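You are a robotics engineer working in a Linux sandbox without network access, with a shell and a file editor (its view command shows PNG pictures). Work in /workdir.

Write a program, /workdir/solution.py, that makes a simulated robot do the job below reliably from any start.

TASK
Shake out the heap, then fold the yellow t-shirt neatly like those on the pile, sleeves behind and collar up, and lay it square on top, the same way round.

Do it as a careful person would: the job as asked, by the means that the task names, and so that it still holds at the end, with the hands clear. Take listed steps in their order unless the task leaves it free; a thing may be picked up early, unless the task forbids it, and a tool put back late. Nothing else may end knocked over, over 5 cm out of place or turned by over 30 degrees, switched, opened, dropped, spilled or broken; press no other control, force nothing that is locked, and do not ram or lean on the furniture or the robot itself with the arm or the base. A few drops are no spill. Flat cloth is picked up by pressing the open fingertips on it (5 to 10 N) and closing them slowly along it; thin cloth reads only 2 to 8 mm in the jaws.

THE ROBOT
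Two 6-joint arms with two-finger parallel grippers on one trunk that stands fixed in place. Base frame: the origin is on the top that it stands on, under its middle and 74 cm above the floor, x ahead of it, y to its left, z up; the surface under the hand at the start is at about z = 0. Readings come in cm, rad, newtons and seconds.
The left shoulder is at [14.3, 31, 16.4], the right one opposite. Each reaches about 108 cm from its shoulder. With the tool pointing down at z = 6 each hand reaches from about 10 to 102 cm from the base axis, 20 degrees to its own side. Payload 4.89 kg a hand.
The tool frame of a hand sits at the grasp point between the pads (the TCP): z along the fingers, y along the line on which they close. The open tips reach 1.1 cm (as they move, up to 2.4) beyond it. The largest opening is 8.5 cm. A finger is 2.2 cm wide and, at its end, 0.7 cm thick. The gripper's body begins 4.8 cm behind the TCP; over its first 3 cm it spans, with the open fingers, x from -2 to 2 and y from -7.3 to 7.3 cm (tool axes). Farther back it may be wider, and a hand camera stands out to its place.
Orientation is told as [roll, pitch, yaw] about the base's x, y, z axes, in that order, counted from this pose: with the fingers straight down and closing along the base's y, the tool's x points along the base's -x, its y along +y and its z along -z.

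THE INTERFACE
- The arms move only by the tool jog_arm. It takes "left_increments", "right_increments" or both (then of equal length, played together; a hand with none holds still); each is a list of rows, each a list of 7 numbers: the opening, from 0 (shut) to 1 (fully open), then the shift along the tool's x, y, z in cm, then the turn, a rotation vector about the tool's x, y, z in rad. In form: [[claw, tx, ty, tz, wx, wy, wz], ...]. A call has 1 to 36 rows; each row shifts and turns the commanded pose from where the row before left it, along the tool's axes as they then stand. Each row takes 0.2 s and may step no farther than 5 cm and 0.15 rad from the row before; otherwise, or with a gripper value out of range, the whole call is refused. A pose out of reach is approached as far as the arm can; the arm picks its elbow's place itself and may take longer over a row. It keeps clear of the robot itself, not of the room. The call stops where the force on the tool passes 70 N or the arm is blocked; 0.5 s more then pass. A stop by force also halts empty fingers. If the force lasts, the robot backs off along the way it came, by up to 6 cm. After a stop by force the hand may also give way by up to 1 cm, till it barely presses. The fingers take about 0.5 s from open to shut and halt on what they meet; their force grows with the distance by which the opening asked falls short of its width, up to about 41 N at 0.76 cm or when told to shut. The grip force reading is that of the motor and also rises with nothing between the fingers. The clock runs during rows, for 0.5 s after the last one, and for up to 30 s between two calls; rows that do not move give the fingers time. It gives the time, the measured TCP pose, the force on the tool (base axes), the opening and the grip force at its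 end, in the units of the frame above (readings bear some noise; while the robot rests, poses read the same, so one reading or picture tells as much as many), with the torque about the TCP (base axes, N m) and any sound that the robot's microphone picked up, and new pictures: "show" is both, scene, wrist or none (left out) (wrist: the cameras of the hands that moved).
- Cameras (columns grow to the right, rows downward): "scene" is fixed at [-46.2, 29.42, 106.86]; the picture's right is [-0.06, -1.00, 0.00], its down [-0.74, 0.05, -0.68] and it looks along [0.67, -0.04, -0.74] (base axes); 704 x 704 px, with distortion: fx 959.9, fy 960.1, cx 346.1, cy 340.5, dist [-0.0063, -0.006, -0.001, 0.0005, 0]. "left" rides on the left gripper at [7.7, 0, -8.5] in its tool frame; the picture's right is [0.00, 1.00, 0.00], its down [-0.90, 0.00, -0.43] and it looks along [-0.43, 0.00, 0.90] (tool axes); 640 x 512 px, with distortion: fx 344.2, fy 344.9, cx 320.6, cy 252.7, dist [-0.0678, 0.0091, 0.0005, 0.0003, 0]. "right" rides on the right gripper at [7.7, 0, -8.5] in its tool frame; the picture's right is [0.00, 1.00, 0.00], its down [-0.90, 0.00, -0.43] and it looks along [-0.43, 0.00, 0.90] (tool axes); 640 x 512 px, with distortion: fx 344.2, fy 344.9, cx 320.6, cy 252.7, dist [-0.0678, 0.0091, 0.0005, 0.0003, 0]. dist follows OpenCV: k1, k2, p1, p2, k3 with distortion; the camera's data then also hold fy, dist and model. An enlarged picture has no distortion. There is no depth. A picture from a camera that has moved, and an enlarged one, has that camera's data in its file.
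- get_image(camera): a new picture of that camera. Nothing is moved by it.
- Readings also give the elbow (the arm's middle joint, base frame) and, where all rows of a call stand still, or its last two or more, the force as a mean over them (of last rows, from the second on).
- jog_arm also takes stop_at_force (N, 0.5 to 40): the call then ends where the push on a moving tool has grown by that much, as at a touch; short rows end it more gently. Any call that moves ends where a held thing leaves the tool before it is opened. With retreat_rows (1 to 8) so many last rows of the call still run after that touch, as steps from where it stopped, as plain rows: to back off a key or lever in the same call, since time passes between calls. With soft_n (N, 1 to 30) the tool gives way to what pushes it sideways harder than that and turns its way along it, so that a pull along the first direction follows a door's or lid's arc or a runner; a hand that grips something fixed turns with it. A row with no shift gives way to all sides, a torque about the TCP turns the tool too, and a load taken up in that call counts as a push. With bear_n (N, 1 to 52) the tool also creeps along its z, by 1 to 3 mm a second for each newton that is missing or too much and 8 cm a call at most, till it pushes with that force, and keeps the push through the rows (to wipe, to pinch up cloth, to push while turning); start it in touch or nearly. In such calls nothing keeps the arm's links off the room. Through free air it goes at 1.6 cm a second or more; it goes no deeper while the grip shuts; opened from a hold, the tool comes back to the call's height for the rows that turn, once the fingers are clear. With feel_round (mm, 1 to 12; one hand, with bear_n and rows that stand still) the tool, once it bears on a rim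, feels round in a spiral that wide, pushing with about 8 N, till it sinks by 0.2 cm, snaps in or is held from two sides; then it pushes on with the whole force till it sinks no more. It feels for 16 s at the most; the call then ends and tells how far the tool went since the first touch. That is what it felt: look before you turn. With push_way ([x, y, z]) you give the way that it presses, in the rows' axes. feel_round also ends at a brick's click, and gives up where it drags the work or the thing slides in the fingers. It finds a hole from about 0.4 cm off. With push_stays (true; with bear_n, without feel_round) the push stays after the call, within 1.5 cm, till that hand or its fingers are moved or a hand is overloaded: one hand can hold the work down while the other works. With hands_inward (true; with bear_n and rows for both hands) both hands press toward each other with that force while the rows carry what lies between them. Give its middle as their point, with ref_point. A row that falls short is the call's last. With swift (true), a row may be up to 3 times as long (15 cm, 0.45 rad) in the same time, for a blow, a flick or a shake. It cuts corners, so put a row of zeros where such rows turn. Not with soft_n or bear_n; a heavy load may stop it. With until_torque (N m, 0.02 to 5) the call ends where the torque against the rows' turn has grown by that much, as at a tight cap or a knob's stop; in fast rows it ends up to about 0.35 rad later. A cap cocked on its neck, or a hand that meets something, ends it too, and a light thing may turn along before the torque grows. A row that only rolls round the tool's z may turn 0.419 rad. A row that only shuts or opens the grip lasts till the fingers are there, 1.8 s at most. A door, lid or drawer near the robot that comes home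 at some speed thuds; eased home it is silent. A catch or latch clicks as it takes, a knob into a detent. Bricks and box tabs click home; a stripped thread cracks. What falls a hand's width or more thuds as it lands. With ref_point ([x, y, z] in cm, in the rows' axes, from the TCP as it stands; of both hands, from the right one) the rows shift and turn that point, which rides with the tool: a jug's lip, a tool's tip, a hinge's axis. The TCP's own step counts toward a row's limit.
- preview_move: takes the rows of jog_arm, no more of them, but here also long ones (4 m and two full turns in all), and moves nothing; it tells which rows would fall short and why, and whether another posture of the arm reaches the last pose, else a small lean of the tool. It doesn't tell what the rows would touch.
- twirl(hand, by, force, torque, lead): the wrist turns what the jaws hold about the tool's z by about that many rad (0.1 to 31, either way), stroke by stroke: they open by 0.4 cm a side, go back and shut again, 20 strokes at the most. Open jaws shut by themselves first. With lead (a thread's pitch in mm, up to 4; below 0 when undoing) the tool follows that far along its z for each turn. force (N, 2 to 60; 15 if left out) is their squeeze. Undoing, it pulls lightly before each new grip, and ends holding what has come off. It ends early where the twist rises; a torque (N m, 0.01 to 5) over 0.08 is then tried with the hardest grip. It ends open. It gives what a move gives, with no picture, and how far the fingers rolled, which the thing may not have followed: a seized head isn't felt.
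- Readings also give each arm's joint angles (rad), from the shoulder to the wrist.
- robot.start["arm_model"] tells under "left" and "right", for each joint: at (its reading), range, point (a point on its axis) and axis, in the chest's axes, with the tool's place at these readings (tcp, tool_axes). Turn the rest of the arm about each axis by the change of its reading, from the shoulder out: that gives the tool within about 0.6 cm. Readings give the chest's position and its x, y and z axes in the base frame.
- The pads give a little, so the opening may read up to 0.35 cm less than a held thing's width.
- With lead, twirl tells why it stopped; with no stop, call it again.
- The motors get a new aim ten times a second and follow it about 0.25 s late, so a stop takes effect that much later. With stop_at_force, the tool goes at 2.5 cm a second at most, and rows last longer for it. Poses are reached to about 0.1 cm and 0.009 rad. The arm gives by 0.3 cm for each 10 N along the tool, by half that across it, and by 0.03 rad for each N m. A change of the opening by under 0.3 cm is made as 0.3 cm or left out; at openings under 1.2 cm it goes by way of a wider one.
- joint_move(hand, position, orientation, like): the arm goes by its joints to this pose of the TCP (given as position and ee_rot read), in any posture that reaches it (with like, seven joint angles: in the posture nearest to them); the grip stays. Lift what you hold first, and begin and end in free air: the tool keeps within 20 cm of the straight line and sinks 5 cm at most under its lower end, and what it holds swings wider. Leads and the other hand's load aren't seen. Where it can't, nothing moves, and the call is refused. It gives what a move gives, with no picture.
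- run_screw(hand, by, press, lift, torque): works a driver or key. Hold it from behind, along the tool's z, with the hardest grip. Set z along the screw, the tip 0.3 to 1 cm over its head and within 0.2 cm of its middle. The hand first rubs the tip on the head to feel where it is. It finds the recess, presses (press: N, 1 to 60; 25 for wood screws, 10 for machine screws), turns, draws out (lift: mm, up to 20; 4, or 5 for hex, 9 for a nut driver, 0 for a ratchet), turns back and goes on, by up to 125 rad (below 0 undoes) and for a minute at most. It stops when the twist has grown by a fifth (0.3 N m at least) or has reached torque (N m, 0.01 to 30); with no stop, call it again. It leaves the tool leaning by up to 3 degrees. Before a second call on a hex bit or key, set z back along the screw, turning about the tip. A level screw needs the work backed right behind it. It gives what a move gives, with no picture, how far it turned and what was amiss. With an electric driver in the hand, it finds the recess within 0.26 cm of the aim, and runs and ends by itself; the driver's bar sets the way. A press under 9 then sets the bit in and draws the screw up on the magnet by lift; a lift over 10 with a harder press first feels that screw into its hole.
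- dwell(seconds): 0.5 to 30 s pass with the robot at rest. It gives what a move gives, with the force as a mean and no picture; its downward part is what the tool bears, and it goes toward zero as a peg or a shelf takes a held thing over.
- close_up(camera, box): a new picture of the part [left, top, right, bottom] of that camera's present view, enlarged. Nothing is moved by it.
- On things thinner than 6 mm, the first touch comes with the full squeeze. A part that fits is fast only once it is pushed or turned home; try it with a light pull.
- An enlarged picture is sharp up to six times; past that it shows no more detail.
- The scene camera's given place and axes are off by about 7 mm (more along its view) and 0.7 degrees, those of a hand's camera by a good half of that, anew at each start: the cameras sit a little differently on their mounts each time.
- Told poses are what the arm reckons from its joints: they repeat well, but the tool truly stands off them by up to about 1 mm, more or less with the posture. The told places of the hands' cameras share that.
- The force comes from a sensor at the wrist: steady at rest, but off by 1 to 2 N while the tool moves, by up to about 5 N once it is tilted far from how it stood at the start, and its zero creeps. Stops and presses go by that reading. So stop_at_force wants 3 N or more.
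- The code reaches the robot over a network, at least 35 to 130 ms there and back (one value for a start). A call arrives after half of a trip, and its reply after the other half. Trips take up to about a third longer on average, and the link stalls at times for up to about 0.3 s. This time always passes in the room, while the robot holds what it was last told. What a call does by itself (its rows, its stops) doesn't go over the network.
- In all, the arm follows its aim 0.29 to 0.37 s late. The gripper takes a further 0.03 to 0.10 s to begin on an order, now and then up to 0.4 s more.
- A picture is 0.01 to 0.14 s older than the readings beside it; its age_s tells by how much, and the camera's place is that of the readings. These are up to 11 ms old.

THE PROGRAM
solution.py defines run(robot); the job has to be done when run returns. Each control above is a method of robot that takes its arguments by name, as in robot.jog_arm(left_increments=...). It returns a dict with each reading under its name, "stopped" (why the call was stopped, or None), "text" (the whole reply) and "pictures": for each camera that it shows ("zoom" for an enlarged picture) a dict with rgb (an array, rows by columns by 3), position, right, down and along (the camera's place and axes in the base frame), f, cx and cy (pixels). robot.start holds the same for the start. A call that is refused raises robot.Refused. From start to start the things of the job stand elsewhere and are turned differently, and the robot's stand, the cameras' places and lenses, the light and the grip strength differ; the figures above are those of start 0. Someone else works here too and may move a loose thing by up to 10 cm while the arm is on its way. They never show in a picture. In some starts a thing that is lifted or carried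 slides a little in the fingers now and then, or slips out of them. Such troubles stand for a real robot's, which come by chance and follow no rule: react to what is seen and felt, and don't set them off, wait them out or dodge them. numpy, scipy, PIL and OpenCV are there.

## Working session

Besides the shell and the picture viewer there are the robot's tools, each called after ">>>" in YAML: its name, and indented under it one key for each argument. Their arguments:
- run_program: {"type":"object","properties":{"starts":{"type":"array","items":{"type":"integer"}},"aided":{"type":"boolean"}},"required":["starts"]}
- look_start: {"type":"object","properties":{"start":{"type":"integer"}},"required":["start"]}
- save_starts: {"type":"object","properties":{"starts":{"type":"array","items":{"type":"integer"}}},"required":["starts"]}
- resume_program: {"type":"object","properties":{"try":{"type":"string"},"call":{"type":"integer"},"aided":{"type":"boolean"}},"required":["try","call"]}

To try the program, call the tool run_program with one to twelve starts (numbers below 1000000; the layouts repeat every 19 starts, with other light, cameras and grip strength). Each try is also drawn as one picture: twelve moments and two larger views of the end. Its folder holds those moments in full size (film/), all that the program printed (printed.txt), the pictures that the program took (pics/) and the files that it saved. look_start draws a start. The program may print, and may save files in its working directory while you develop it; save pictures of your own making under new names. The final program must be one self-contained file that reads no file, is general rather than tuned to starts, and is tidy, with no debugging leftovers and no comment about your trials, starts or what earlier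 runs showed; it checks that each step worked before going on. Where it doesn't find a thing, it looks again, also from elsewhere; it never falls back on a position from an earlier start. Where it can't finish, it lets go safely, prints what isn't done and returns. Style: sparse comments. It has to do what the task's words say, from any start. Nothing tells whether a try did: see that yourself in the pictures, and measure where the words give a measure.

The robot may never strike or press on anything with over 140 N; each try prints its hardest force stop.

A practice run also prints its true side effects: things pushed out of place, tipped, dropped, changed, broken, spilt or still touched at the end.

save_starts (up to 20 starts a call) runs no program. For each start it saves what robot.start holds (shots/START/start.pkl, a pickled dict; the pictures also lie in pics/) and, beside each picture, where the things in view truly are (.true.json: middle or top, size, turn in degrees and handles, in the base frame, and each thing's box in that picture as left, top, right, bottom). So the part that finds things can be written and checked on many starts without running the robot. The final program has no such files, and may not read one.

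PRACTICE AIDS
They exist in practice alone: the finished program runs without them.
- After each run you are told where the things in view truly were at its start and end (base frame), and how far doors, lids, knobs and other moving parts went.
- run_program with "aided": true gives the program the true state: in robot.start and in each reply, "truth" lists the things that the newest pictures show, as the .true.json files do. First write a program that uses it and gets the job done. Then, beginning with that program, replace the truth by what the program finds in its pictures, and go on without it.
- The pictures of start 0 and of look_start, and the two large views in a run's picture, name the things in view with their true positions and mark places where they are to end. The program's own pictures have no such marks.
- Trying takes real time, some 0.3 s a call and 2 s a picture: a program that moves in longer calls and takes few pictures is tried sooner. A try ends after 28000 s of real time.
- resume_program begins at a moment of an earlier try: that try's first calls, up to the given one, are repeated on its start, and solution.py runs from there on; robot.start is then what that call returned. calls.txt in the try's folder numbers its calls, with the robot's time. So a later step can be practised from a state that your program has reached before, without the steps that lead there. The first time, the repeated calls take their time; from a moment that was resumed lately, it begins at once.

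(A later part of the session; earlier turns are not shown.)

```bash
cd /workdir; cat src/b_see.py; cat src/dbg.py
```

```text
# ---------------------------------------------------------------- seeing

def project(picture, points):
    d = np.asarray(points, float) - picture["position"]
    depth = np.maximum(d @ picture["along"], 1e-3)
    x, y = np.clip(d @ picture["right"] / depth, -2, 2), np.clip(d @ picture["down"] / depth, -2, 2)
    if picture.get("dist") is not None:
        k1, k2, p1, p2, k3 = picture["dist"]
        r = x * x + y * y
        gain = 1 + r * (k1 + r * (k2 + r * k3))
        x, y = x * gain + 2 * p1 * x * y + p2 * (r + 2 * x * x), y * gain + p1 * (r + 2 * y * y) + 2 * p2 * x * y
    return np.stack([picture["cx"] + picture["f"] * x, picture["cy"] + picture.get("fy", picture["f"]) * y], -1)


def tidy(mask, operation, radius):
    disk = cv2.getStructuringElement(cv2.MORPH_ELLIPSE, (2 * int(radius) + 1,) * 2)
    return cv2.morphologyEx(mask.astype(np.uint8), operation, disk) > 0


def largest(mask):
    count, labels, stats, _ = cv2.connectedComponentsWithStats(mask.astype(np.uint8))
    return labels == 1 + np.argmax(stats[1:, cv2.CC_STAT_AREA]) if count > 1 else mask


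def along(points, step):
    """Evenly spaced points on a line through the given ones."""
    points = np.asarray(points, float)
    run = np.r_[0, np.cumsum(np.linalg.norm(np.diff(points, axis=0), axis=1))]
    marks = np.linspace(0, run[-1], max(2, int(run[-1] / step) + 1))
    return np.stack([np.interp(marks, run, column) for column in points.T], -1)


class Frame:
    """Level coordinates (a, b): a along `axis` from `origin`, b to its left."""

    def __init__(self, origin, axis):
        self.origin, self.axis, self.side = np.asarray(origin, float), unit(axis), perp(unit(axis))

    def place(self, ab):
        return self.origin + np.asarray(ab, float) @ np.array([self.axis, self.side])

    def local(self, xy):
        return (np.asarray(xy) - self.origin) @ np.array([self.axis, self.side]).T

    def moved(self, a=0.0, b=0.0, degrees=0.0):
        return Frame(self.place((a, b)), direction(heading(self.axis) + degrees))


class Plan:
    """A picture redrawn as a map of the level plane at height z; x runs up the map and y to its left."""
    SCALE = 6
    CORNER = vec(72, 85)
    SIZE = (80, 145)

    def __init__(self, picture, z, walls):
        self.picture, self.z, self.eye = picture, z, np.asarray(picture["position"])
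        rows, columns = np.indices((self.SIZE[0] * self.SCALE, self.SIZE[1] * self.SCALE))
        self.xy = self.place(np.stack([columns, rows], -1))
        coarse = self.place(np.stack(np.meshgrid(*(np.arange(n) * self.SCALE + (self.SCALE - 1) / 2 for n in self.SIZE[::-1])), -1))
        uv = project(picture, np.dstack([coarse, np.full(self.SIZE, z)])).astype(np.float32)
        uv = cv2.resize(uv, None, fx=self.SCALE, fy=self.SCALE, interpolation=cv2.INTER_LINEAR)
        height, width = picture["rgb"].shape[:2]
        rgb = cv2.remap(np.ascontiguousarray(picture["rgb"]), uv[..., 0], uv[..., 1], cv2.INTER_LINEAR).astype(np.float32)
        self.seen = (uv[..., 0] > 1) & (uv[..., 0] < width - 2) & (uv[..., 1] > 1) & (uv[..., 1] < height - 2)
        self.table = self.seen & (self.xy[..., 0] > -4) & (self.xy < walls + 1).all(-1)
        smooth = cv2.GaussianBlur(rgb, (0, 0), 0.8) + 4
        some = smooth[::4, ::4][self.table[::4, ::4]]
        plain = some[(some.min(-1) > 0.55 * some.max(-1)) & (some[:, 1] > 70)]
        self.colour = smooth / (np.median(plain, 0) if len(plain) > 50 else np.ones(3) * smooth.max()).astype(np.float32)

    def place(self, pixels):
        return self.CORNER - np.asarray(pixels, float)[..., ::-1] / self.SCALE

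    def pixel(self, xy):
        return ((self.CORNER - np.asarray(xy)) * self.SCALE)[..., ::-1]

    def sample(self, image, xy):
        where = np.moveaxis(self.pixel(xy)[..., ::-1], -1, 0)
        return ndimage.map_coordinates(np.asarray(image, np.float32), where, order=1, mode="nearest")

    def raised(self, xy, z):
        """Where things that the plan shows at xy are if their height is z."""
        return self.eye[:2] + (xy - self.eye[:2]) * (self.eye[2] - z) / (self.eye[2] - self.z)

    def lowered(self, xy, z):
        return self.eye[:2] + (xy - self.eye[:2]) * (self.eye[2] - self.z) / (self.eye[2] - z)

    def yellow(self):
        red, green, blue = np.moveaxis(self.colour, -1, 0)
        return tidy(self.table & (blue < 0.55 * green) & (red < 1.6 * green) & (green > 0.14), cv2.MORPH_OPEN, 1)

    def cloth(self):
        """The yellow shirt with its print, or None."""
        yellow = self.yellow()
        yellow &= largest(tidy(yellow, cv2.MORPH_CLOSE, self.SCALE))
        if yellow.sum() < 60 * self.SCALE ** 2:
            return None
        dark = (self.colour[..., 1] < 0.5) & tidy(yellow, cv2.MORPH_CLOSE, 3 * self.SCALE)
        whole = largest(tidy(yellow | dark, cv2.MORPH_CLOSE, 1))
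        blots = tidy(dark & ~yellow, cv2.MORPH_OPEN, 0.6 * self.SCALE)
        return Shape(self, largest(tidy(yellow | blots, cv2.MORPH_CLOSE, 1) & whole), blots)

    def coloured(self):
        """The largest patch of one strong colour other than the shirt's, or None."""
        tint = np.log(self.colour)
        tint -= tint.mean(-1, keepdims=True)
        strong = self.table & (np.linalg.norm(tint, axis=-1) > 0.3) & (self.colour.max(-1) > 0.25) & ~tidy(self.yellow(), cv2.MORPH_DILATE, 3)
        patch = largest(tidy(strong, cv2.MORPH_OPEN, self.SCALE))
        if patch.sum() < 80 * self.SCALE ** 2:
            return None
        hue = np.median(tint[patch], 0)
        share = tint @ (hue / (hue @ hue))
        alike = self.table & (share > 0.5) & (np.linalg.norm(tint - share[..., None] * hue, axis=-1) < 0.3) & (self.colour.max(-1) > 0.2)
        return Shape(self, largest(tidy(alike & tidy(patch, cv2.MORPH_DILATE, self.SCALE), cv2.MORPH_OPEN, 3)))

    def walls(self):
        """Where the table ends ahead and to the left: at a dark joint, or else where the view ends."""
        light = np.where(self.seen & ~tidy(self.yellow(), cv2.MORPH_DILATE, 15), np.log(self.colour.mean(-1)), np.nan)[::-1, ::-1]
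        x, y = self.xy[::-1, 0, 0], self.xy[0, ::-1, 1]
        ends = []
        for places, strip in ((x, light[:, (y > -25) & (y < 40)]), (y, light[(x > 22) & (x < 56)].T)):
            usable = (places > 45) & (np.isfinite(strip).mean(1) > 0.2)
            places, profile = places[usable], np.nanmedian(strip[usable], 1)
            depth = ndimage.grey_closing(profile, 3 * self.SCALE) - profile
            first = np.argmax(depth > 0.1)
            ends.append(places[first + np.argmax(depth[first:first + 9])] if depth.max() > 0.1 else places[-1])
        return vec(*ends)


class Shape:
    """A patch on a plan."""

    def __init__(self, plan, mask, blots=None):
        contour = max(cv2.findContours(mask.astype(np.uint8), cv2.RETR_EXTERNAL, cv2.CHAIN_APPROX_NONE)[0], key=len)
        self.plan, self.mask = plan, cv2.fillPoly(np.zeros(mask.shape, np.uint8), [contour], 1) > 0
        edge = ndimage.gaussian_filter1d(plan.place(contour[:, 0]), 1.2, axis=0, mode="wrap")
        edge = edge[::1 if cv2.contourArea(edge.astype(np.float32), True) > 0 else -1]
        self.outline = along(np.vstack([edge, edge[:1]]), 0.25)[:-1]
        self.points = plan.xy[::2, ::2][self.mask[::2, ::2]]
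        self.area, self.middle = self.mask.sum() / plan.SCALE ** 2, self.points.mean(0)
        self.blots = None if blots is None else plan.xy[blots & self.mask]
        self.whole = plan.sample(tidy(plan.seen, cv2.MORPH_ERODE, 3), self.outline).min() > 0.5
        inner, outer = (cv2.distanceTransform(m.astype(np.uint8), cv2.DIST_L2, 5) for m in (self.mask, ~self.mask))
        self.depth = (inner - outer) / plan.SCALE

    def inside(self, xy):
        """How far places lie within the outline."""
        return self.plan.sample(self.depth, xy)

    def nearest(self, xy):
        return self.outline[np.argmin(np.linalg.norm(self.outline - xy, axis=1))]

    def inward(self, xy, radius=4.0):
        return unit(self.points[np.linalg.norm(self.points - xy, axis=1) < radius].mean(0) - xy)

    def farthest(self, way):
        return self.outline[np.argmax(self.outline @ way)]

    def sharpness(self, span=6):
        """How far the outline turns outward at each of its points."""
        before, after = unit(self.outline - np.roll(self.outline, span, 0)), unit(np.roll(self.outline, -span, 0) - self.outline)
        return np.arctan2(before[:, 0] * after[:, 1] - before[:, 1] * after[:, 0], (before * after).sum(1))

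    def corner(self, xy, radius):
        """Index of the sharpest point of the outline near a place."""
        off = np.linalg.norm(self.outline - xy, axis=1)
        return int(np.argmax(np.where(off < off.min() + radius, self.sharpness(), -9)))

    def fit(self, frame, model):
        """The frame, shifted and turned so that the model's points lie on the outline."""
        change = least_squares(lambda m: self.inside(frame.moved(*(m - 10)).place(model)), np.full(3, 10.0), loss="cauchy",
                               f_scale=0.7, diff_step=0.01, x_scale=(1, 1, 3), max_nfev=15).x
        return frame.moved(*(change - 10))

    def match(self, model, first, second):
        """Misfit and frame of the best place, heading away from the robot, for a piece of outline between two corners."""
        span, frames = np.linalg.norm(second - first), []
        for i in range(0, len(self.outline), 2):
            ahead = np.roll(self.outline, -i, 0)[:int(6 * span)]
            j = np.argmax(np.linalg.norm(ahead - ahead[0], axis=1) > span)
            axis = direction(heading(ahead[j] - ahead[0]) - heading(second - first))
            frames.append(Frame(ahead[0], axis).moved(*-first))

        def misfit(frames):
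            return np.sqrt((np.minimum(np.abs(self.inside(np.array([f.place(model) for f in frames]))), 2) ** 2).mean(1))

        frames = [f for f in frames if f.axis[0] > -0.2] or frames
        frames = [self.fit(frames[i], model) for i in np.argsort(misfit(frames))[:6]]
        blunt = np.maximum(0, 0.7 - self.sharpness())
        scores = misfit(frames) + [0.5 * sum(blunt[self.corner(f.place(p), 1.5)] for p in (first, second)) for f in frames]
        return scores.min(), frames[np.argmin(scores)]


# ---------------------------------------------------------------- the shirt and the pile

# Half the outline of the flat shirt as (a, b): a down from the line of the neck points, b to the side.
NAPE, NECK, SHOULDER, CUFF, CUFF_END, ARMPIT, HEM = (np.array(p, float) for p in (
    (1.6, 0), (0, 5.5), (5.7, 15.4), (13.5, 26.2), (21.4, 20.2), (19, 16.6), (47, 16.9)))


def mirrored(ab, side):
    return np.asarray(ab) * (1, side)


def both_sides(ab):
    return np.vstack([ab, mirrored(ab, -1)])


COLLAR = both_sides(along([NAPE, (1.2, 3), NECK, NECK + 0.65 * (SHOULDER - NECK)], 0.7))
ARM = np.vstack([along([(0.9, 2.5), NECK, NECK + 0.3 * (SHOULDER - NECK)], 0.5),
                 along([NECK, SHOULDER, CUFF, CUFF + 0.7 * (CUFF_END - CUFF)], 1.0)])
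BODY = both_sides(along([ARMPIT + (3, 0), HEM - (3, 0)], 1.5))


def find_neck(shape):
    """The frame of the neck, from the collar or from one shoulder with its sleeve, and that sleeve's side; or None."""
    found = [(*shape.match(COLLAR, NECK, mirrored(NECK, -1)), 0),
             (*shape.match(ARM, CUFF, NECK), 1),
             (*shape.match(mirrored(ARM, -1), mirrored(NECK, -1), mirrored(CUFF, -1)), -1)]
    print("    neck fits", [round(float(f[0]), 2) for f in found])  #dbg
    misfit, frame, side = min(found, key=lambda f: f[0])
    return (frame, side) if misfit < 0.58 else None


def find_shoulders(shape, frame, side):
    """The ends of the shoulders, by side, found along the outline from the neck points; or None."""
    outline, sharpness = shape.outline, shape.sharpness()
    first = side or 1
    necks = {first: shape.corner(frame.place(mirrored(NECK, first)), 1.5)}
    ahead = (necks[first] + first * np.arange(70)) % len(outline)
    ahead = ahead[np.abs(np.linalg.norm(outline[ahead] - outline[ahead[0]], axis=1) - 2 * NECK[1]) < 2.2]
    if not len(ahead):
        return None
    necks[-first] = ahead[np.argmax(sharpness[ahead])]
    ends = {}
    for s, neck in necks.items():
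        way = outline[(neck - s * np.arange(90)) % len(outline)]
        ends[s] = way[np.argmax(np.linalg.norm(way - way[0], axis=1) > np.linalg.norm(SHOULDER - NECK) - 1.1)]
    return ends if 22 < np.linalg.norm(ends[1] - ends[-1]) < 33 else None


def lies_flat(shape, frame, sleeves):
    """The frame of the whole shirt if it lies spread out, with the sleeves reaching that far; or None."""
    frame = shape.fit(frame, np.vstack([COLLAR, BODY]))
    a, b = frame.local(shape.outline).T
    hem = a[(a > 30) & (np.abs(b) < 13)]
    print("    flat? sides %.2f" % np.abs(shape.inside(frame.place(BODY))).mean(), "hem", np.percentile(hem, [0, 100]).round(1) if len(hem) else None, "sleeves", b.min().round(1), b.max().round(1), frame.origin.round(1), round(heading(frame.axis), 1))  #dbg
    square = np.abs(shape.inside(frame.place(BODY))).mean() < 0.8 and len(hem) and hem.min() > HEM[0] - 5.5 and np.ptp(hem) < 3.5
    return frame if square and min(b.max(), -b.min()) > sleeves else None


def height_of(above, aside):
    """The height of a flat top that two shapes show, from the edge that is turned away from the second view."""
    normals = -unit(np.roll(aside.outline, -4, 0) - np.roll(aside.outline, 4, 0)) @ np.array([[0, 1], [-1, 0]])
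    edge = aside.outline[normals @ unit(above.plan.eye[:2] - aside.plan.eye[:2]) > 0.7]
    heights = np.arange(1, 16, 0.1)
    return heights[np.argmin([np.median(np.abs(above.inside(above.plan.lowered(aside.plan.raised(edge, z), z)))) for z in heights])]


class Pile:
    """The top shirt of the pile: its frame (from the middle towards the collar), length, width and height."""

    def __init__(self, shape, top):
        middle, _, angle = cv2.minAreaRect(shape.outline.astype(np.float32))
        frames = [Frame(middle, direction(angle + turn)) for turn in (0, 90, 180, 270)]
        frame = max(frames, key=lambda f: self.collar_likeness(shape, f))
        for _ in range(2):
            a, b = frame.local(shape.outline).T
            flank = (a > 0.8 * a.min()) & (a < 0.55 * a.max())
            sides = [np.polyfit(a[flank & (s * b > 0)], b[flank & (s * b > 0)], 1) for s in (1, -1)]
            slope, shift = np.mean(sides, 0)
            rear, front = np.median(a[(a < 0) & (np.abs(b) < 0.7 * b.max())]), np.percentile(a, 98.5)
            frame = frame.moved((rear + front) / 2, shift, np.degrees(slope))
        self.frame, self.length, self.width, self.top, self.shape = frame, front - rear, sides[0][1] - sides[1][1], top, shape

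    @staticmethod
    def collar_likeness(shape, frame):
        """Seams across the middle of this end, and sloping shoulders beside them."""
        reach = frame.local(shape.outline).max(0)
        a, b = np.meshgrid(np.linspace(reach[0] - 7.5, reach[0] - 2, 34), np.linspace(-3, 3, 15))
        light = np.log(shape.plan.sample(shape.plan.colour.mean(-1), frame.place(np.dstack([a, b])))).mean(0)
        corners = shape.inside(frame.place(both_sides([reach - 1])))
        return 20 * (ndimage.grey_closing(light, 12) - light).max() - corners.mean()

    def outside(self, points):
        """Distance of points in space from the pile."""
        beyond = np.abs(self.frame.local(points[..., :2])) - vec(self.length, self.width) / 2
        beyond = np.concatenate([beyond, points[..., 2:] - self.top], -1)
        return np.linalg.norm(np.maximum(beyond, 0), axis=-1) + np.minimum(beyond.max(-1), 0)


import pickle, time
T0 = time.time()
COUNT = [0]
def euler(R): return Rotation.from_matrix(R @ DOWN).as_euler("xyz", degrees=True).round(0)
def note(H, tag):
    L = H.now
    print(f"[{time.time()-T0:.0f}|{L['time_s']:.0f}] {tag}", *[f"{h[0]}{np.round(L[h+'_position'],1).tolist()} F{L[h+'_force']} w{L[h+'_width']}" for h in HANDS])
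def tell(H):
    for t in H.truth or []:
        if t["name"].startswith("yellow"):
            print("    truth H", t["own_corners"][:2], "S", t["own_corners"][2:], "N", t["neck"], "open", t["lies_open"], "top", t["top_z"])
        if t["name"].startswith("folded blue") and t["centre"] != getattr(H, "blue", None):
            H.blue = t["centre"]; print("    truth blue", t["centre"], t["yaw"] + 90)
def keep(H, shape, tag):
    if not shape: return
    COUNT[0] += 1
    plan = shape.plan
    name = f"v{COUNT[0]:02d}_{tag}"
    pickle.dump(dict(plan.picture, truth=H.truth, walls=H.walls), open(name + ".pkl", "wb"))
    im = np.clip(plan.colour * 190, 0, 255).astype(np.uint8)[..., ::-1].copy()
    cv2.polylines(im, [plan.pixel(shape.outline).round().astype(np.int32)], True, (0, 160, 0), 1)
    if H.pile:
        box = H.pile.frame.place(np.array([(1, 1), (1, -1), (-1, -1), (-1, 1)]) * (H.pile.length / 2, H.pile.width / 2))
        cv2.polylines(im, [plan.pixel(plan.lowered(box, plan.z if tag == "end" else H.pile.top)).round().astype(np.int32)], True, (255, 0, 255), 1)
    for t in H.truth or []:
        if t["name"].startswith("yellow"):
            for s, p in zip("HHSSN", t["own_corners"] + [t["neck"]]):
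                u = plan.pixel(np.array(p[:2])).round().astype(int)
                cv2.circle(im, tuple(u.tolist()), 2, (255, 0, 0), -1); cv2.putText(im, s, tuple((u + 3).tolist()), 0, 0.45, (255, 0, 0), 1)
    cv2.imwrite(name + ".png", im[30:450, 160:780])
    print(f"  {name} area {shape.area:.0f}"); tell(H)
def why(H, paths):
    N = "base sh up el fore w1 w2 w3 palm cam box heel tips".split(); r = Arm.RADII; best = (99,)
    rails = np.array([[(H.walls[0] + .5, -90, 14), (H.walls[0] + .5, 90, 14)], [(-50, H.walls[1] + 2.5, 14), (90, H.walls[1] + 2.5, 14)]])
    F = {h: H.follow(h, [paths.get(h) or [H.pose(h)]]) for h in HANDS}
    def see(g, *tag):
        nonlocal best
        i = int(np.argmin(g))
        if g[i] < best[0]: best = (round(float(g[i]), 1), *tag, i)
    for h in paths:
        L = F[h][0][0]
        for k in range(2, 13):
            see((H.walls + (-1, 1.5) - L[:, k, :, :2] - r[k]).min((1, 2)), h, "wall", N[k]); see(gap(L[:, k:k+1], r[k:k+1], rails, vec(4, 4)), h, "rail", N[k]); see(gap(L[:, k:k+1], r[k:k+1], MAST, MAST_RADII), h, "mast", N[k])
            if H.pile: see((H.pile.outside(L[:, k, :1] + np.linspace(0, 1, 5)[:, None] * (L[:, k, 1:] - L[:, k, :1])) - r[k]).min(1), h, "pile", N[k])
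            if 3 <= k < 11: see((L[:, k, :, 2] - r[k]).min(1) + 1.5, h, "table", N[k])
            if k >= 6: see(gap(L[:, k:k+1], r[k:k+1] + Arm.GUARD[k - 6], L[:, :3], r[:3]), h, "own", N[k])
            if k >= 8: see(gap(L[:, k:k+1], r[k:k+1], L[:, 4:5], r[4:5]), h, "ownfore", N[k])
        see(F[h][1] + 0.05, h, "joint/reach")
    A, B = F["left"][0][0], F["right"][0][0]
    if H.apart(A, B) < best[0]:
        for a in range(13):
            for b in range(13):
                see(gap(A[:, a:a+1], r[a:a+1], B[:, b:b+1], r[b:b+1]) - 3, "arms", N[a] + "-" + N[b])
    return best
```

```bash
cd /workdir; cat src/c_job.py
```

```text
# ---------------------------------------------------------------- the job

SIDE = {"left": 1, "right": -1}
PARK = {"left": (vec(32, 32, 58), tool(-20, 5), 0.5), "right": (vec(38, -22, 38), tool(10, -5), 0.5)}


class Grip:
    """A pinch on the table: where, with which tool axes, on cloth how high, and how it sweeps inward while it shuts."""

    def __init__(self, centre, axes, inward, sweep=0.0, height=0.7):
        self.centre, self.axes, self.inward, self.sweep, self.height = centre, axes, inward, sweep, height

    def over(self):
        return at(self.centre, self.height + 1) - 11 * self.axes[:, 2], self.axes, 0.5

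    def down(self, opening=4.2):
        rise = self.height + 0.2 + 1.1 * abs(self.axes[2, 0]) + opening / 2 * abs(self.axes[2, 1])
        return at(self.centre, rise) - tip_reach(opening) * self.axes[:, 2], self.axes, opening / FULL_OPENING

    def way(self):
        return [self.over(), tips(at(self.centre, 0.3), self.axes, 0.5)]


def closing_along(way, slack=(0, -20, 20), leans=(0, -15, 15, -30, 30, -42, 42)):
    """Cost and axes of tools that close about along a level direction."""
    yaws = [(abs(off), wrap(heading(way) + off + flip)) for off in slack for flip in (-90, 90)]
    return [(off / 30 + abs(lean) / 25 + abs(yaw) / 300, tool(yaw, lean)) for off, yaw in yaws for lean in leans]


class Job:
    def __init__(self, robot):
        self.hands = Hands(robot)
        self.lane = 19.0

    # ------------------------------------------------------------ looking

    def view(self, hand, z=0.6):
        return Plan(self.hands.picture(hand), z, self.hands.walls)

    def withdraw(self):
        H = self.hands
        if any(H.claw[h] < 0.25 for h in HANDS):
            H.play({h: [(*H.pose(h)[:2], max(0.35, H.claw[h]))] for h in HANDS})
        low = [h for h in HANDS if H.position(h)[2] < 11]
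        if low:
            H.play(H.trace({h: [(H.position(h) - 4 * H.axes(h)[:, 2] + 2 * UP,), (H.position(h) - 7 * H.axes(h)[:, 2] + 5 * UP,)] for h in low}))

    def look(self, z=0.6):
        """The shirt from above, with both hands out of the way."""
        H = self.hands
        self.withdraw()
        shirt = None
        for hand, x, y, lean in (("left", 42, self.lane - 1, -14), ("left", 40, 34, -20), ("right", 42, -14, -20), ("left", 42, 12, -30)):
            H.travel({hand: (vec(x, y, 50), tool(0, lean), 1.0), OTHER[hand]: PARK[OTHER[hand]]})
            shirt = self.view(hand, z).cloth() or shirt
            if shirt and shirt.whole:
                break
        if not shirt:
            raise Trouble("the yellow shirt is not to be seen")
        keep(H, shirt, "look")  #dbg
        if H.pile and self.pile_moved(shirt.plan):
            self.find_pile()
        return shirt

    def pile_moved(self, plan):
        pile = self.hands.pile
        top = plan.coloured()
        return top and np.mean(pile.outside(np.c_[plan.raised(top.points, pile.top), np.zeros(len(top.points))]) > 2) > 0.05

    def aim(self, hands, target, height, offsets=((0, 0), (6, 0), (6, 6), (11, 0), (11, 8))):
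        """Puts a hand's camera about above a place, with the fingers out of the picture's middle; tells which hand."""
        H, found = self.hands, []
        for hand in hands:
            options = []
            for offset in offsets:
                for yaw in (0, 30, -30, 60, -60):
                    for lean in (-12, -24):
                        R = tool(yaw, lean)
                        p = at(target + offset, height) - R @ vec(7.7, 0, -8.5)
                        options.append((np.linalg.norm(offset) / 4 + abs(yaw) / 90 + abs(lean + 12) / 30, [(p, R, 1.0)]))
            ways, room = H.choose({hand: options}, 3)
            found.append((room, hand, ways[hand][0]))
            if room > 2:
                break
        _, hand, pose = max(found, key=lambda f: f[0])
        H.travel({hand: pose})
        return hand

    def pile_top(self, near):
        """The top shirt of the pile, seen from right above."""
        H = self.hands
        z = H.pile.top if H.pile else 6.0
        for _ in range(3):
            self.aim(["right"], near, 44 + z)
            top = self.view("right", z).coloured()
            if not top:
                return None
            near = top.middle
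            if top.whole and np.linalg.norm(near - top.plan.eye[:2]) < 15:
                break
        return top

    def find_pile(self, near=None):
        H = self.hands
        near = H.pile.frame.origin if H.pile else near
        for place in ([] if near is None else [near]) + [vec(24, -22), vec(36, -34), vec(36, -4)]:
            top = self.pile_top(place)
            if top:
                break
        else:
            raise Trouble("the pile is not to be seen")
        if H.pile:
            height = H.pile.top
        else:
            H.travel({"right": (H.position("right") + vec(6, 17, 0), H.axes("right"), 1.0)})
            aside = self.view("right", top.plan.z).coloured()
            height = height_of(top, aside) if aside else top.plan.z
            top = Plan(top.plan.picture, height, H.walls).coloured() or top
        H.pile = Pile(top, height)
        keep(H, top, "pile")  #dbg
        print("pile", H.pile.frame.origin.round(1), round(heading(H.pile.frame.axis), 1), np.round([H.pile.length, H.pile.width, H.pile.top], 1))  #dbg
        self.lane = float(np.clip(self.pile_edge(21, 29) + 29.5, 18.5, max(18.5, min(26, H.walls[1] - 34))))

    def pile_edge(self, near, far):
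        """How far to the left the pile reaches between two values of x."""
        outline = self.hands.pile.shape.outline
        return outline[(outline[:, 0] > near) & (outline[:, 0] < far), 1].max(initial=-30)

    def survey(self):
        H = self.hands
        H.travel({"left": (vec(42, 20, 54), tool(0, -12), 1.0), "right": PARK["right"]})
        picture = H.picture("left")
        H.walls = Plan(picture, 0, H.walls).walls()
        print("walls", H.walls.round(1))  #dbg
        plan = Plan(picture, 5, H.walls)
        heap, pile = plan.cloth(), plan.coloured()
        self.find_pile(pile and pile.middle)
        return heap or self.look(5)

    # ------------------------------------------------------------ gripping

    def plan(self, options, enough=2.0):
        """Of each hand's (cost, way, grip) options the best, as ways and grips."""
        ways, room = self.hands.choose(options, enough)
        if room < -1.5:
            raise Trouble("the arms cannot reach there")
        return ways, {h: next(o[2] for o in options[h] if o[1] is ways[h]) for h in options}

    def pinch(self, grips, opening=4.2, force=8):
        """Presses the open fingertips on the cloth and shuts them slowly; a miss is tried again farther in."""
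        H = self.hands
        H.travel({h: grip.over() for h, grip in grips.items()})
        for _ in range(3):
            H.go({h: [grip.down(opening)] for h, grip in grips.items()}, 3.5)
            shut = np.r_[np.zeros(4), np.linspace(0, 1, 7)[1:], 1, 1]
            H.play({h: [(H.position(h) + 0.06 * (i % 2) * H.axes(h)[:, 0] + at(grip.inward, 0) * grip.sweep * lead, H.axes(h), (1 - k) * opening / FULL_OPENING)
                        for i, (k, lead) in enumerate(zip(shut, np.r_[shut[1:], 1]))] for h, grip in grips.items()}, bear_n=force)
            note(H, "pinched")  #dbg
            grips = {h: Grip(g.centre + 0.6 * g.inward, g.axes, g.inward, 0.6 * g.sweep, g.height) for h, g in grips.items() if H.width(h) < 0.15}
            if not grips:
                return
            H.go({h: [(H.position(h) - 2 * H.axes(h)[:, 2], None, 0.5)] for h in grips})
            opening += 0.4
        raise Trouble("the fingers did not catch the cloth")

    def shake(self, hands, depth):
        H = self.hands
        H.play({h: [(H.position(h) - depth * k * UP, H.axes(h), 0) for k in (1, 0, 1, 0, 0)] for h in hands}, swift=True)

    def take_heap(self, heap):
        """Takes the heap by its top; tells with which hand."""
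        H = self.hands
        for height in (9.5, 9.5, 6.0, 3.5):
            middle = heap.middle
            hand = "right" if middle[1] < 40 else "left"
            options = [(lean / 25 + abs(yaw - 20) / 60, [(at(middle, height) - k * R[:, 2], R, 0.7) for k in (9, 0)], None)
                       for yaw in (20, 50, -10) for lean in (0, 12, 24, 36) for R in [tipped(tool(yaw), middle - vec(6, 42 * SIDE[hand]), lean)]]
            H.travel({OTHER[hand]: PARK[OTHER[hand]]})
            way = self.plan({hand: options})[0][hand]
            H.travel({hand: (way[0][0] + 8 * UP, way[0][1], 1.0)})
            seen = self.view(hand, 5).cloth()
            keep(H, seen, "heap")  #dbg
            if seen and np.linalg.norm(seen.middle - middle) < 5:
                H.go({hand: way})
                H.play({hand: [(*H.pose(hand)[:2], 0)]})
                note(H, "top")  #dbg
                if H.holds(hand):
                    return hand
            heap = self.look(5)
        raise Trouble("the fingers did not catch the heap")

    def take_corner(self, hand, shirt, merit):
        """Pinches a corner of the outline that has a high merit and is within reach; tells where."""
        merit = merit + 1.5 * np.minimum(shirt.sharpness(10), 1.3)
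        peaks = np.flatnonzero(merit == ndimage.maximum_filter1d(merit, 33, mode="wrap"))
        options = []
        for i in peaks[np.argsort(-merit[peaks])][:3]:
            inward = shirt.inward(shirt.outline[i], 5)
            for cost, R in closing_along(perp(inward), (0, -25, 25, -50, 50, 75, -75), (0, -20, 20, -35, 35)):
                grip = Grip(shirt.outline[i] + 2.5 * inward, R, inward, height=1.0)
                options.append((cost + 1.5 * (merit.max() - merit[i]), grip.way() + [self.hoist(hand)[0]], grip))
        grips = self.plan({hand: options})[1]
        self.pinch(grips, 4.5)
        return grips[hand].centre

    # ------------------------------------------------------------ shaking out

    @staticmethod
    def hoist(hand):
        return [(vec(45, 5, 35), tool(-30 * SIDE[hand], 10), 0), (vec(47, 3, 66), tool(-50 * SIDE[hand], 45), 0)]

    def pass_on(self, holder, taker, short=False):
        """Hangs the shirt up, shakes it and lays it in a line; the taker pinches the far end. Tells the line's length."""
        H, s, free = self.hands, SIDE[taker], OTHER[holder]
        ways = {holder: [(None,), (at(H.position(holder), 25),)] + self.hoist(holder)}
        if H.claw[free] == 0:
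            ways[free] = [(H.position(free) - 6 * H.axes(free)[:, 2], None, 0.6), blend(H.pose(free), PARK[free], 0.7), PARK[free]]
        H.go(ways)
        self.shake([holder], 12)
        high, low = tool(-55 * SIDE[holder], 45), tool(-20 * SIDE[holder])
        if s < 0:
            way = [(vec(49, -11, 55), high), (vec(47, 37, 3.5), low)]
        elif short:
            way = [(vec(45, 18, 50), high), (vec(45, 14, 36), turned(high, low, 0.3)), (vec(51, -16, 3.5), low)]
        else:
            way = [(vec(44, 24, 55), high), (vec(52, -24, 3.5), low)]
        H.go({holder: way})
        note(H, "laid")  #dbg
        held = H.position(holder)[:2]
        if holder == taker:
            self.withdraw()
        H.travel({taker: (vec(50, 6 + 14 * s, 42), tool(0, -15), 1.0)})
        shirt = self.view(taker, 1.0).cloth()
        if not shirt:
            raise Trouble("the yellow shirt is not where it was laid")
        keep(H, shirt, "line")  #dbg
        reach = np.linalg.norm(shirt.outline - held, axis=1)
        end = self.take_corner(taker, shirt, reach - 0.12 * shirt.outline[:, 0])
        print("    length", np.linalg.norm(end - held).round(1))  #dbg
        return np.linalg.norm(end - held)

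    def lay_across(self):
        """Lifts the shirt by the two corners held, shakes it and lays it out towards the far side."""
        H = self.hands
        span = min(np.linalg.norm(H.position("left") - H.position("right")) + 2, 54)
        left = float(np.clip(self.pile_edge(15, 34) + 43, 37, max(37, H.walls[1] - 17)))
        options = {}
        for h, s in SIDE.items():
            y = left if s > 0 else left - span + 1
            options[h] = []
            for first, x in ((-25, 25), (-25, 28), (-10, 31)):
                for yaw in (30, 10):
                    for last, end in ((25, H.walls[0] - 7), (10, H.walls[0] - 9)):
                        way = [(vec(44, y - 3, 50), tool(-50 * s, 10), 0), (vec(x, y - 3, 36), tipped(tool(-30 * s), (1, 0), first), 0),
                               (vec(end - 1, y, 3.5), tipped(tool(-yaw * s), (1, 0), last), 0)]
                        way.insert(2, blend(way[1], way[2], 0.7))
                        options[h].append(((x - end) / 2 + abs(yaw - 30) / 40, way, None))
        ways = self.plan(options, 1.5)[0]
        print("    across", [(ways[h][1][0].round(), ways[h][3][0].round()) for h in HANDS])  #dbg
        H.go({h: [(at(H.position(h), 20),), ways[h][0]] for h in HANDS})
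        self.shake(HANDS, 10)
        H.go({h: ways[h][1:] for h in HANDS})
        note(H, "across")  #dbg

    def shake_out(self, hand, heaped=False):
        """From hand to hand, each time by the lowest corner, till two opposite corners are held."""
        last = 0
        for turn in range(5):
            taker = "left" if heaped and turn == 0 else OTHER[hand]
            length, hand = self.pass_on(hand, taker, heaped and turn == 0), taker
            if last > 42 and length > 46:
                break
            last = length
        self.lay_across()

    def lay_flat(self, shirt, ends):
        """Lifts the shirt by its shoulders, shakes it and draws it down onto the table with the collar near."""
        H = self.hands

        def pose(s, x, z, lean=0, inward=0, span=27.0):
            return vec(x, self.lane + s * span / 2, z), tipped(tool(-90 * s, inward), (1, 0), lean), 0

        options = {}
        for h, s in SIDE.items():
            inward = shirt.inward(ends[s], 3)
            options[h] = []
            for off in (0, -20, 20, -40, 40):
                for lean in (0, 15, -15, 30, -30):
                    grip = Grip(ends[s] + 1.1 * inward, tool(heading(inward) - 90 * s + off, lean), inward)
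                    options[h].append((abs(off) / 20 + abs(lean) / 25, grip.way() + [pose(s, 40, 50)], grip))
        self.pinch(self.plan(options)[1], force=7)
        H.go({h: [(at(H.position(h), 15),), pose(s, 40, 50)] for h, s in SIDE.items()})
        self.shake(HANDS, 8)
        far = H.walls[0] - 8
        H.go({h: [pose(s, 40, 48, 10), pose(s, far, 47, 20), pose(s, 36, 26, -5), pose(s, 25, 14, -25, 15)] for h, s in SIDE.items()}, [4.8, 4.8, 4.5, 4])
        # The hands land close together and then part, which draws the sleeves out flat.
        H.go({h: [pose(s, 22.5, 7, -30, 15, 19), pose(s, 21.5, 2.9, -35, 10, 14)] for h, s in SIDE.items()}, 3)
        H.go({h: [pose(s, 21, 2.8, -38, 10, 27.5)] for h, s in SIDE.items()}, 2)
        note(H, "flat")  #dbg

    def spread(self, shirt):
        """Works on the shirt till it lies flat on its front with the collar near; gives its shape and frame."""
        H, lays = self.hands, 0
        for _ in range(8):
            neck = shirt.area > 600 and find_neck(shirt)
            if not neck:
                if shirt.area < 340:
                    self.shake_out(self.take_heap(shirt), heaped=True)
                else:
                    self.take_corner("right", shirt, np.linalg.norm(shirt.outline - shirt.middle, axis=1) - 0.2 * shirt.outline[:, 1])
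                    self.shake_out("right")
                shirt = self.look()
                continue
            frame, side = neck
            a, b = frame.local(shirt.blots).T
            face_up = np.sum((a > 4) & (a < 22) & (np.abs(b) < 9)) > 10 * Plan.SCALE ** 2
            ends = find_shoulders(shirt, frame, side)
            flat = lies_flat(shirt, frame, 22.5 if lays < 2 else 0)
            if flat and not face_up and abs(heading(flat.axis)) < 8 and abs(flat.origin[1] - self.lane) < 4:
                return shirt, flat
            if ends and not face_up and lays < 3:
                self.lay_flat(shirt, ends)
                lays += 1
            else:
                side = side or (-1 if face_up else 1)
                hand = "left" if (side > 0) != face_up else "right"
                self.take_corner(hand, shirt, -np.linalg.norm(shirt.outline - frame.place(mirrored(CUFF, side)), axis=1))
                self.pass_on(hand, OTHER[hand])
                self.lay_across()
                lays = 0
            shirt = self.look()
        raise Trouble("the shirt would not lie flat")

    # ------------------------------------------------------------ folding

    def fold_side(self, shirt, frame, s, line):
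        """Turns one side with its sleeve over the line b = s * line."""
        H, out = self.hands, s * frame.side
        a, b = frame.local(shirt.outline).T
        b = s * b
        hem = min(np.median(a[(a > 35) & (np.abs(b) < line)]) - 2.5, (H.walls[0] - 8 - frame.place((0, s * HEM[1]))[0]) / frame.axis[0])
        edges = {True: shirt.outline[np.argmax(np.where(a < 26, b, 0))], False: frame.place((hem, s * b[np.abs(a - hem) < 1].max()))}
        options = {}
        for h in HANDS:
            sleeve = SIDE[h] == s
            tools = [(cost, R, 2.1) for cost, R in closing_along(out, (0, -20, 20, -40, 40), (0, -15, 15, -30, 30))]
            if sleeve:
                tools += [(cost + 3, R, 0.0) for cost, R in closing_along(frame.axis, (0,), (0, -20, 20))]
            options[h] = []
            for (cost, R, sweep), inset in product(tools, (1.0, 2.5) if sleeve else (1.0,)):
                grip = Grip(edges[sleeve] - (inset + (1.2 if sweep == 0 else 0)) * out, R, -out, sweep)
                held = grip.centre - sweep * out
                r = (held - frame.origin) @ out - line
                crease = held - r * out
                arc = [(r * np.cos(f), 0.8 + 0.7 * r * np.sin(f) if sleeve else 1.2 + 0.85 * r * np.sin(f)) for f in np.radians([30, 60, 90, 120, 150])]
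                arc += [(-r, 2.2), (-r, 2.0 + (s > 0))] if sleeve else [(-r - 0.8, 2.2), (-r, 1.5)]
                for share in (1, 0.5, 0):
                    way = [tips(at(crease + u * out, z), tipped(R, out, share * roll)) for (u, z), roll in zip(arc, (-5, 0, 8, 16, 24, 32, 35))]
                    # The opened fingers brush on, which lays the gripped edge flat.
                    way += [tips(at(crease - (r + u) * out, arc[-1][1] + z), way[-1][1], 0.3) for u, z in ((0, 0), (3, 0.3), (4, 8))]
                    options[h].append((cost + (1 - share) * (1 if sleeve else 3) + 0.7 * (inset - 1), grip.way() + way, grip))
        ways, grips = self.plan(options, 1.2)
        for h in HANDS: print("   ", h, grips[h].centre.round(1), euler(grips[h].axes), euler(ways[h][-1][1]))  #dbg
        self.pinch(grips)
        H.go({h: ways[h][2:9] for h in HANDS}, 3.5)
        H.go({h: ways[h][9:10] + [(None,)] + ways[h][10:] for h in HANDS}, 3)

    def fold_sides(self, shirt, frame):
        line = self.hands.pile.width / 2 - 1.75
        for s in (-1, 1):
            self.fold_side(shirt, frame, s, line)
            shirt = self.look(1.0)
            frame = shirt.fit(frame, COLLAR[np.abs(COLLAR[:, 1]) < 8] if s > 0 else np.vstack([COLLAR[COLLAR[:, 1] > -8], BODY[BODY[:, 1] > 0]])) if s < 0 else frame
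            a, b = frame.local(shirt.outline).T
            edge = s * b[(s * b > 0) & (a > 6) & (a < a.max() - 4)]
            print("    side", s, "edge", np.percentile(edge, [0, 50, 100]).round(1), "hem", a.max().round(1))  #dbg
            if edge.max() > line + 3.5 or np.median(edge) < line - 3 or a.max() < 41:
                raise Trouble("a side did not fold over neatly")
        return shirt, frame

    def fold_up(self, shirt, frame):
        """Carries the hem over towards the collar."""
        H = self.hands
        a, b = frame.local(shirt.points).T
        hem = np.percentile(a, 99.3)
        edges = dict(zip((-1, 1), np.percentile(b[a > hem - 8], [1, 99])))
        start = min(hem - 1.7, (H.walls[0] - 6.3 - frame.origin[0]) / frame.axis[0])
        options = {}
        for h, s in SIDE.items():
            centre = frame.place((start, edges[s] - 1.2 * s))
            grips = [(abs(off) / 20 + lean / 30 + roll / 12, Grip(centre, tipped(tool(heading(frame.axis) + off, lean), -s * frame.side, roll), -s * frame.side, 0.5, 1.6))
                     for off, lean, roll in product((0, 15, -15), (20, 27, 34), (0, 8, 14))]
            options[h] = [(cost, grip.way(), grip) for cost, grip in grips]
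        self.pinch(self.plan(options)[1], force=10)
        for h, s in SIDE.items():
            R = H.axes(h)
            a, b = frame.local((H.position(h) + 2.4 * R[:, 2])[:2])
            travel = 2 * (HEM[0] - H.pile.length - (hem - a)) - 6.2
            end = frame.place((a - travel, b))
            options[h] = []
            for off, lean, roll in product((0, 15, -15), (15, 0, -15, -30), (0, 10, 18)):
                Q = tipped(tool(heading(frame.axis) + off, lean), -s * frame.side, roll)
                way = [tips(at(frame.place((a - travel * (1 - np.cos(np.pi * u)) / 2, b)), 1.5 + 3 * u + 0.3 * travel * np.sin(np.pi * u)), turned(R, Q, u))
                       for u in np.linspace(0, 1, 7)[1:]]
                way += [tips(at(end + k * frame.axis, z), Q, 0.3) for k, z in ((0, 4.5), (0, 10), (4, 14))]
                options[h].append((abs(off) / 20 + (15 - lean) / 30 + roll / 30, way, None))
        ways = self.plan(options, 1.5)[0]
        H.go({h: ways[h][:6] for h in HANDS}, 3.5)
        note(H, "over")  #dbg
        H.go({h: ways[h][6:7] + [(None,)] + ways[h][7:] for h in HANDS}, 3)
        packet = self.look(2.0)
        a, b = frame.local(packet.points).T
        print("    packet a", np.percentile(a, [0, 99.5]).round(1), "b", np.percentile(b, [1, 99]).round(1), "hem-nose", (hem - np.percentile(a, 99.5)).round(1))  #dbg
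        if abs(np.ptp(a) - H.pile.length + 2) > 4.5 or np.ptp(b) > H.pile.width + 2.5:
            raise Trouble("the hem did not fold up neatly")
        return packet

    # ------------------------------------------------------------ stacking

    def stack(self, packet, frame, half=7.2):
        """Lifts the packet by its fold and drapes it backwards over the pile, which turns its front up."""
        H = self.hands
        self.find_pile()
        pile = H.pile
        a, b = frame.local(packet.points).T
        middle = np.percentile(b, [2, 98]).mean()
        fold = np.percentile(a[np.abs(b - middle) < 8], 99.5)
        grips = {h: Grip(frame.place((fold - 1, middle + s * half)), tool(heading(frame.axis) - 90 * s, 12), -frame.axis, 1.5, 2.8) for h, s in SIDE.items()}
        front, rear = pile.length / 2, 1.8 - pile.length / 2
        steps = ((front + 6, 24, 0), (front + 3.5, 20.5, 0.2), (front - 4.5, 17.5, 0.5), (-1.5, 12, 0.85), (rear + 3, 7, 1), (rear, 3.2, 1))
        options = {}
        for h, s in SIDE.items():
            b = s * half + 0.7 * middle
            upright, options[h] = tool(heading(pile.frame.axis) - 90 * s, 12), []
            for twist, (lean, way) in product((0, -20, 20), [(0, 0), *product((18, 35, 50), range(-180, 180, 20))]):
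                R = tipped(tool(heading(pile.frame.axis) - 90 * s + twist), direction(way), lean)
                poses = [tips(at(pile.frame.place((a, b)), pile.top + z), turned(upright, R, u)) for a, z, u in steps]
                poses += [tips(at(pile.frame.place((rear + a, b)), pile.top + z), R, 0.3) for a, z in ((0, 3.2), (-1, 7.5), (1.5, 14))]
                options[h].append((abs(twist) / 25 + lean / 30, poses, None))
        ways = self.plan(options)[0]
        print("    place", [euler(ways[h][-1][1]) for h in HANDS])  #dbg
        self.pinch(grips, 4.6, 9)
        H.go({h: [tips(at(g.centre - k * frame.axis, z), g.axes) for k, z in ((3, 10), (6, 20), (3, pile.top + 24))] for h, g in grips.items()}, 3.5)
        H.go({h: ways[h][:2] for h in HANDS}, 3.5)
        H.picture("left"); tell(H)  #dbg
        H.go({h: ways[h][2:6] for h in HANDS}, 3)
        note(H, "placed")  #dbg
        H.go({h: ways[h][6:7] + [(None,)] + ways[h][7:] for h in HANDS}, 3)
        H.go({h: [(H.position(h) + vec(10, 0, 14), None, 1.0)] for h in HANDS})

    def stacked_well(self):
        H, pile = self.hands, self.hands.pile
        H.travel({"left": PARK["left"], "right": (vec(38, -14, 40), tool(10, -5), 1.0)})
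        hand = self.aim(["right"], pile.frame.origin, pile.top + 46)
        shirt = self.view(hand, pile.top + 1.8).cloth()
        if not shirt:
            return False
        keep(H, shirt, "end")  #dbg
        seen = np.percentile(pile.frame.local(shirt.points), [0.5, 99.5], axis=0)
        off = seen - np.outer((-0.5, 0.5), (pile.length, pile.width))
        print("    edges off (rear, right / front, left)", off.round(1).tolist(), "fill", round(shirt.area / np.prod(seen[1] - seen[0]), 2))  #dbg
        return np.abs(off).max() < 2.5


def run(robot):
    job = Job(robot)
    try:
        shirt, frame = job.fold_sides(*job.spread(job.survey()))
        job.stack(job.fold_up(shirt, frame), frame)
        print("done" if job.stacked_well() else "Not done: the shirt does not lie square on the pile.")
    except Trouble as trouble:
        print("Not done:", trouble)
        note(job.hands, "trouble")  #dbg
        job.withdraw()
```

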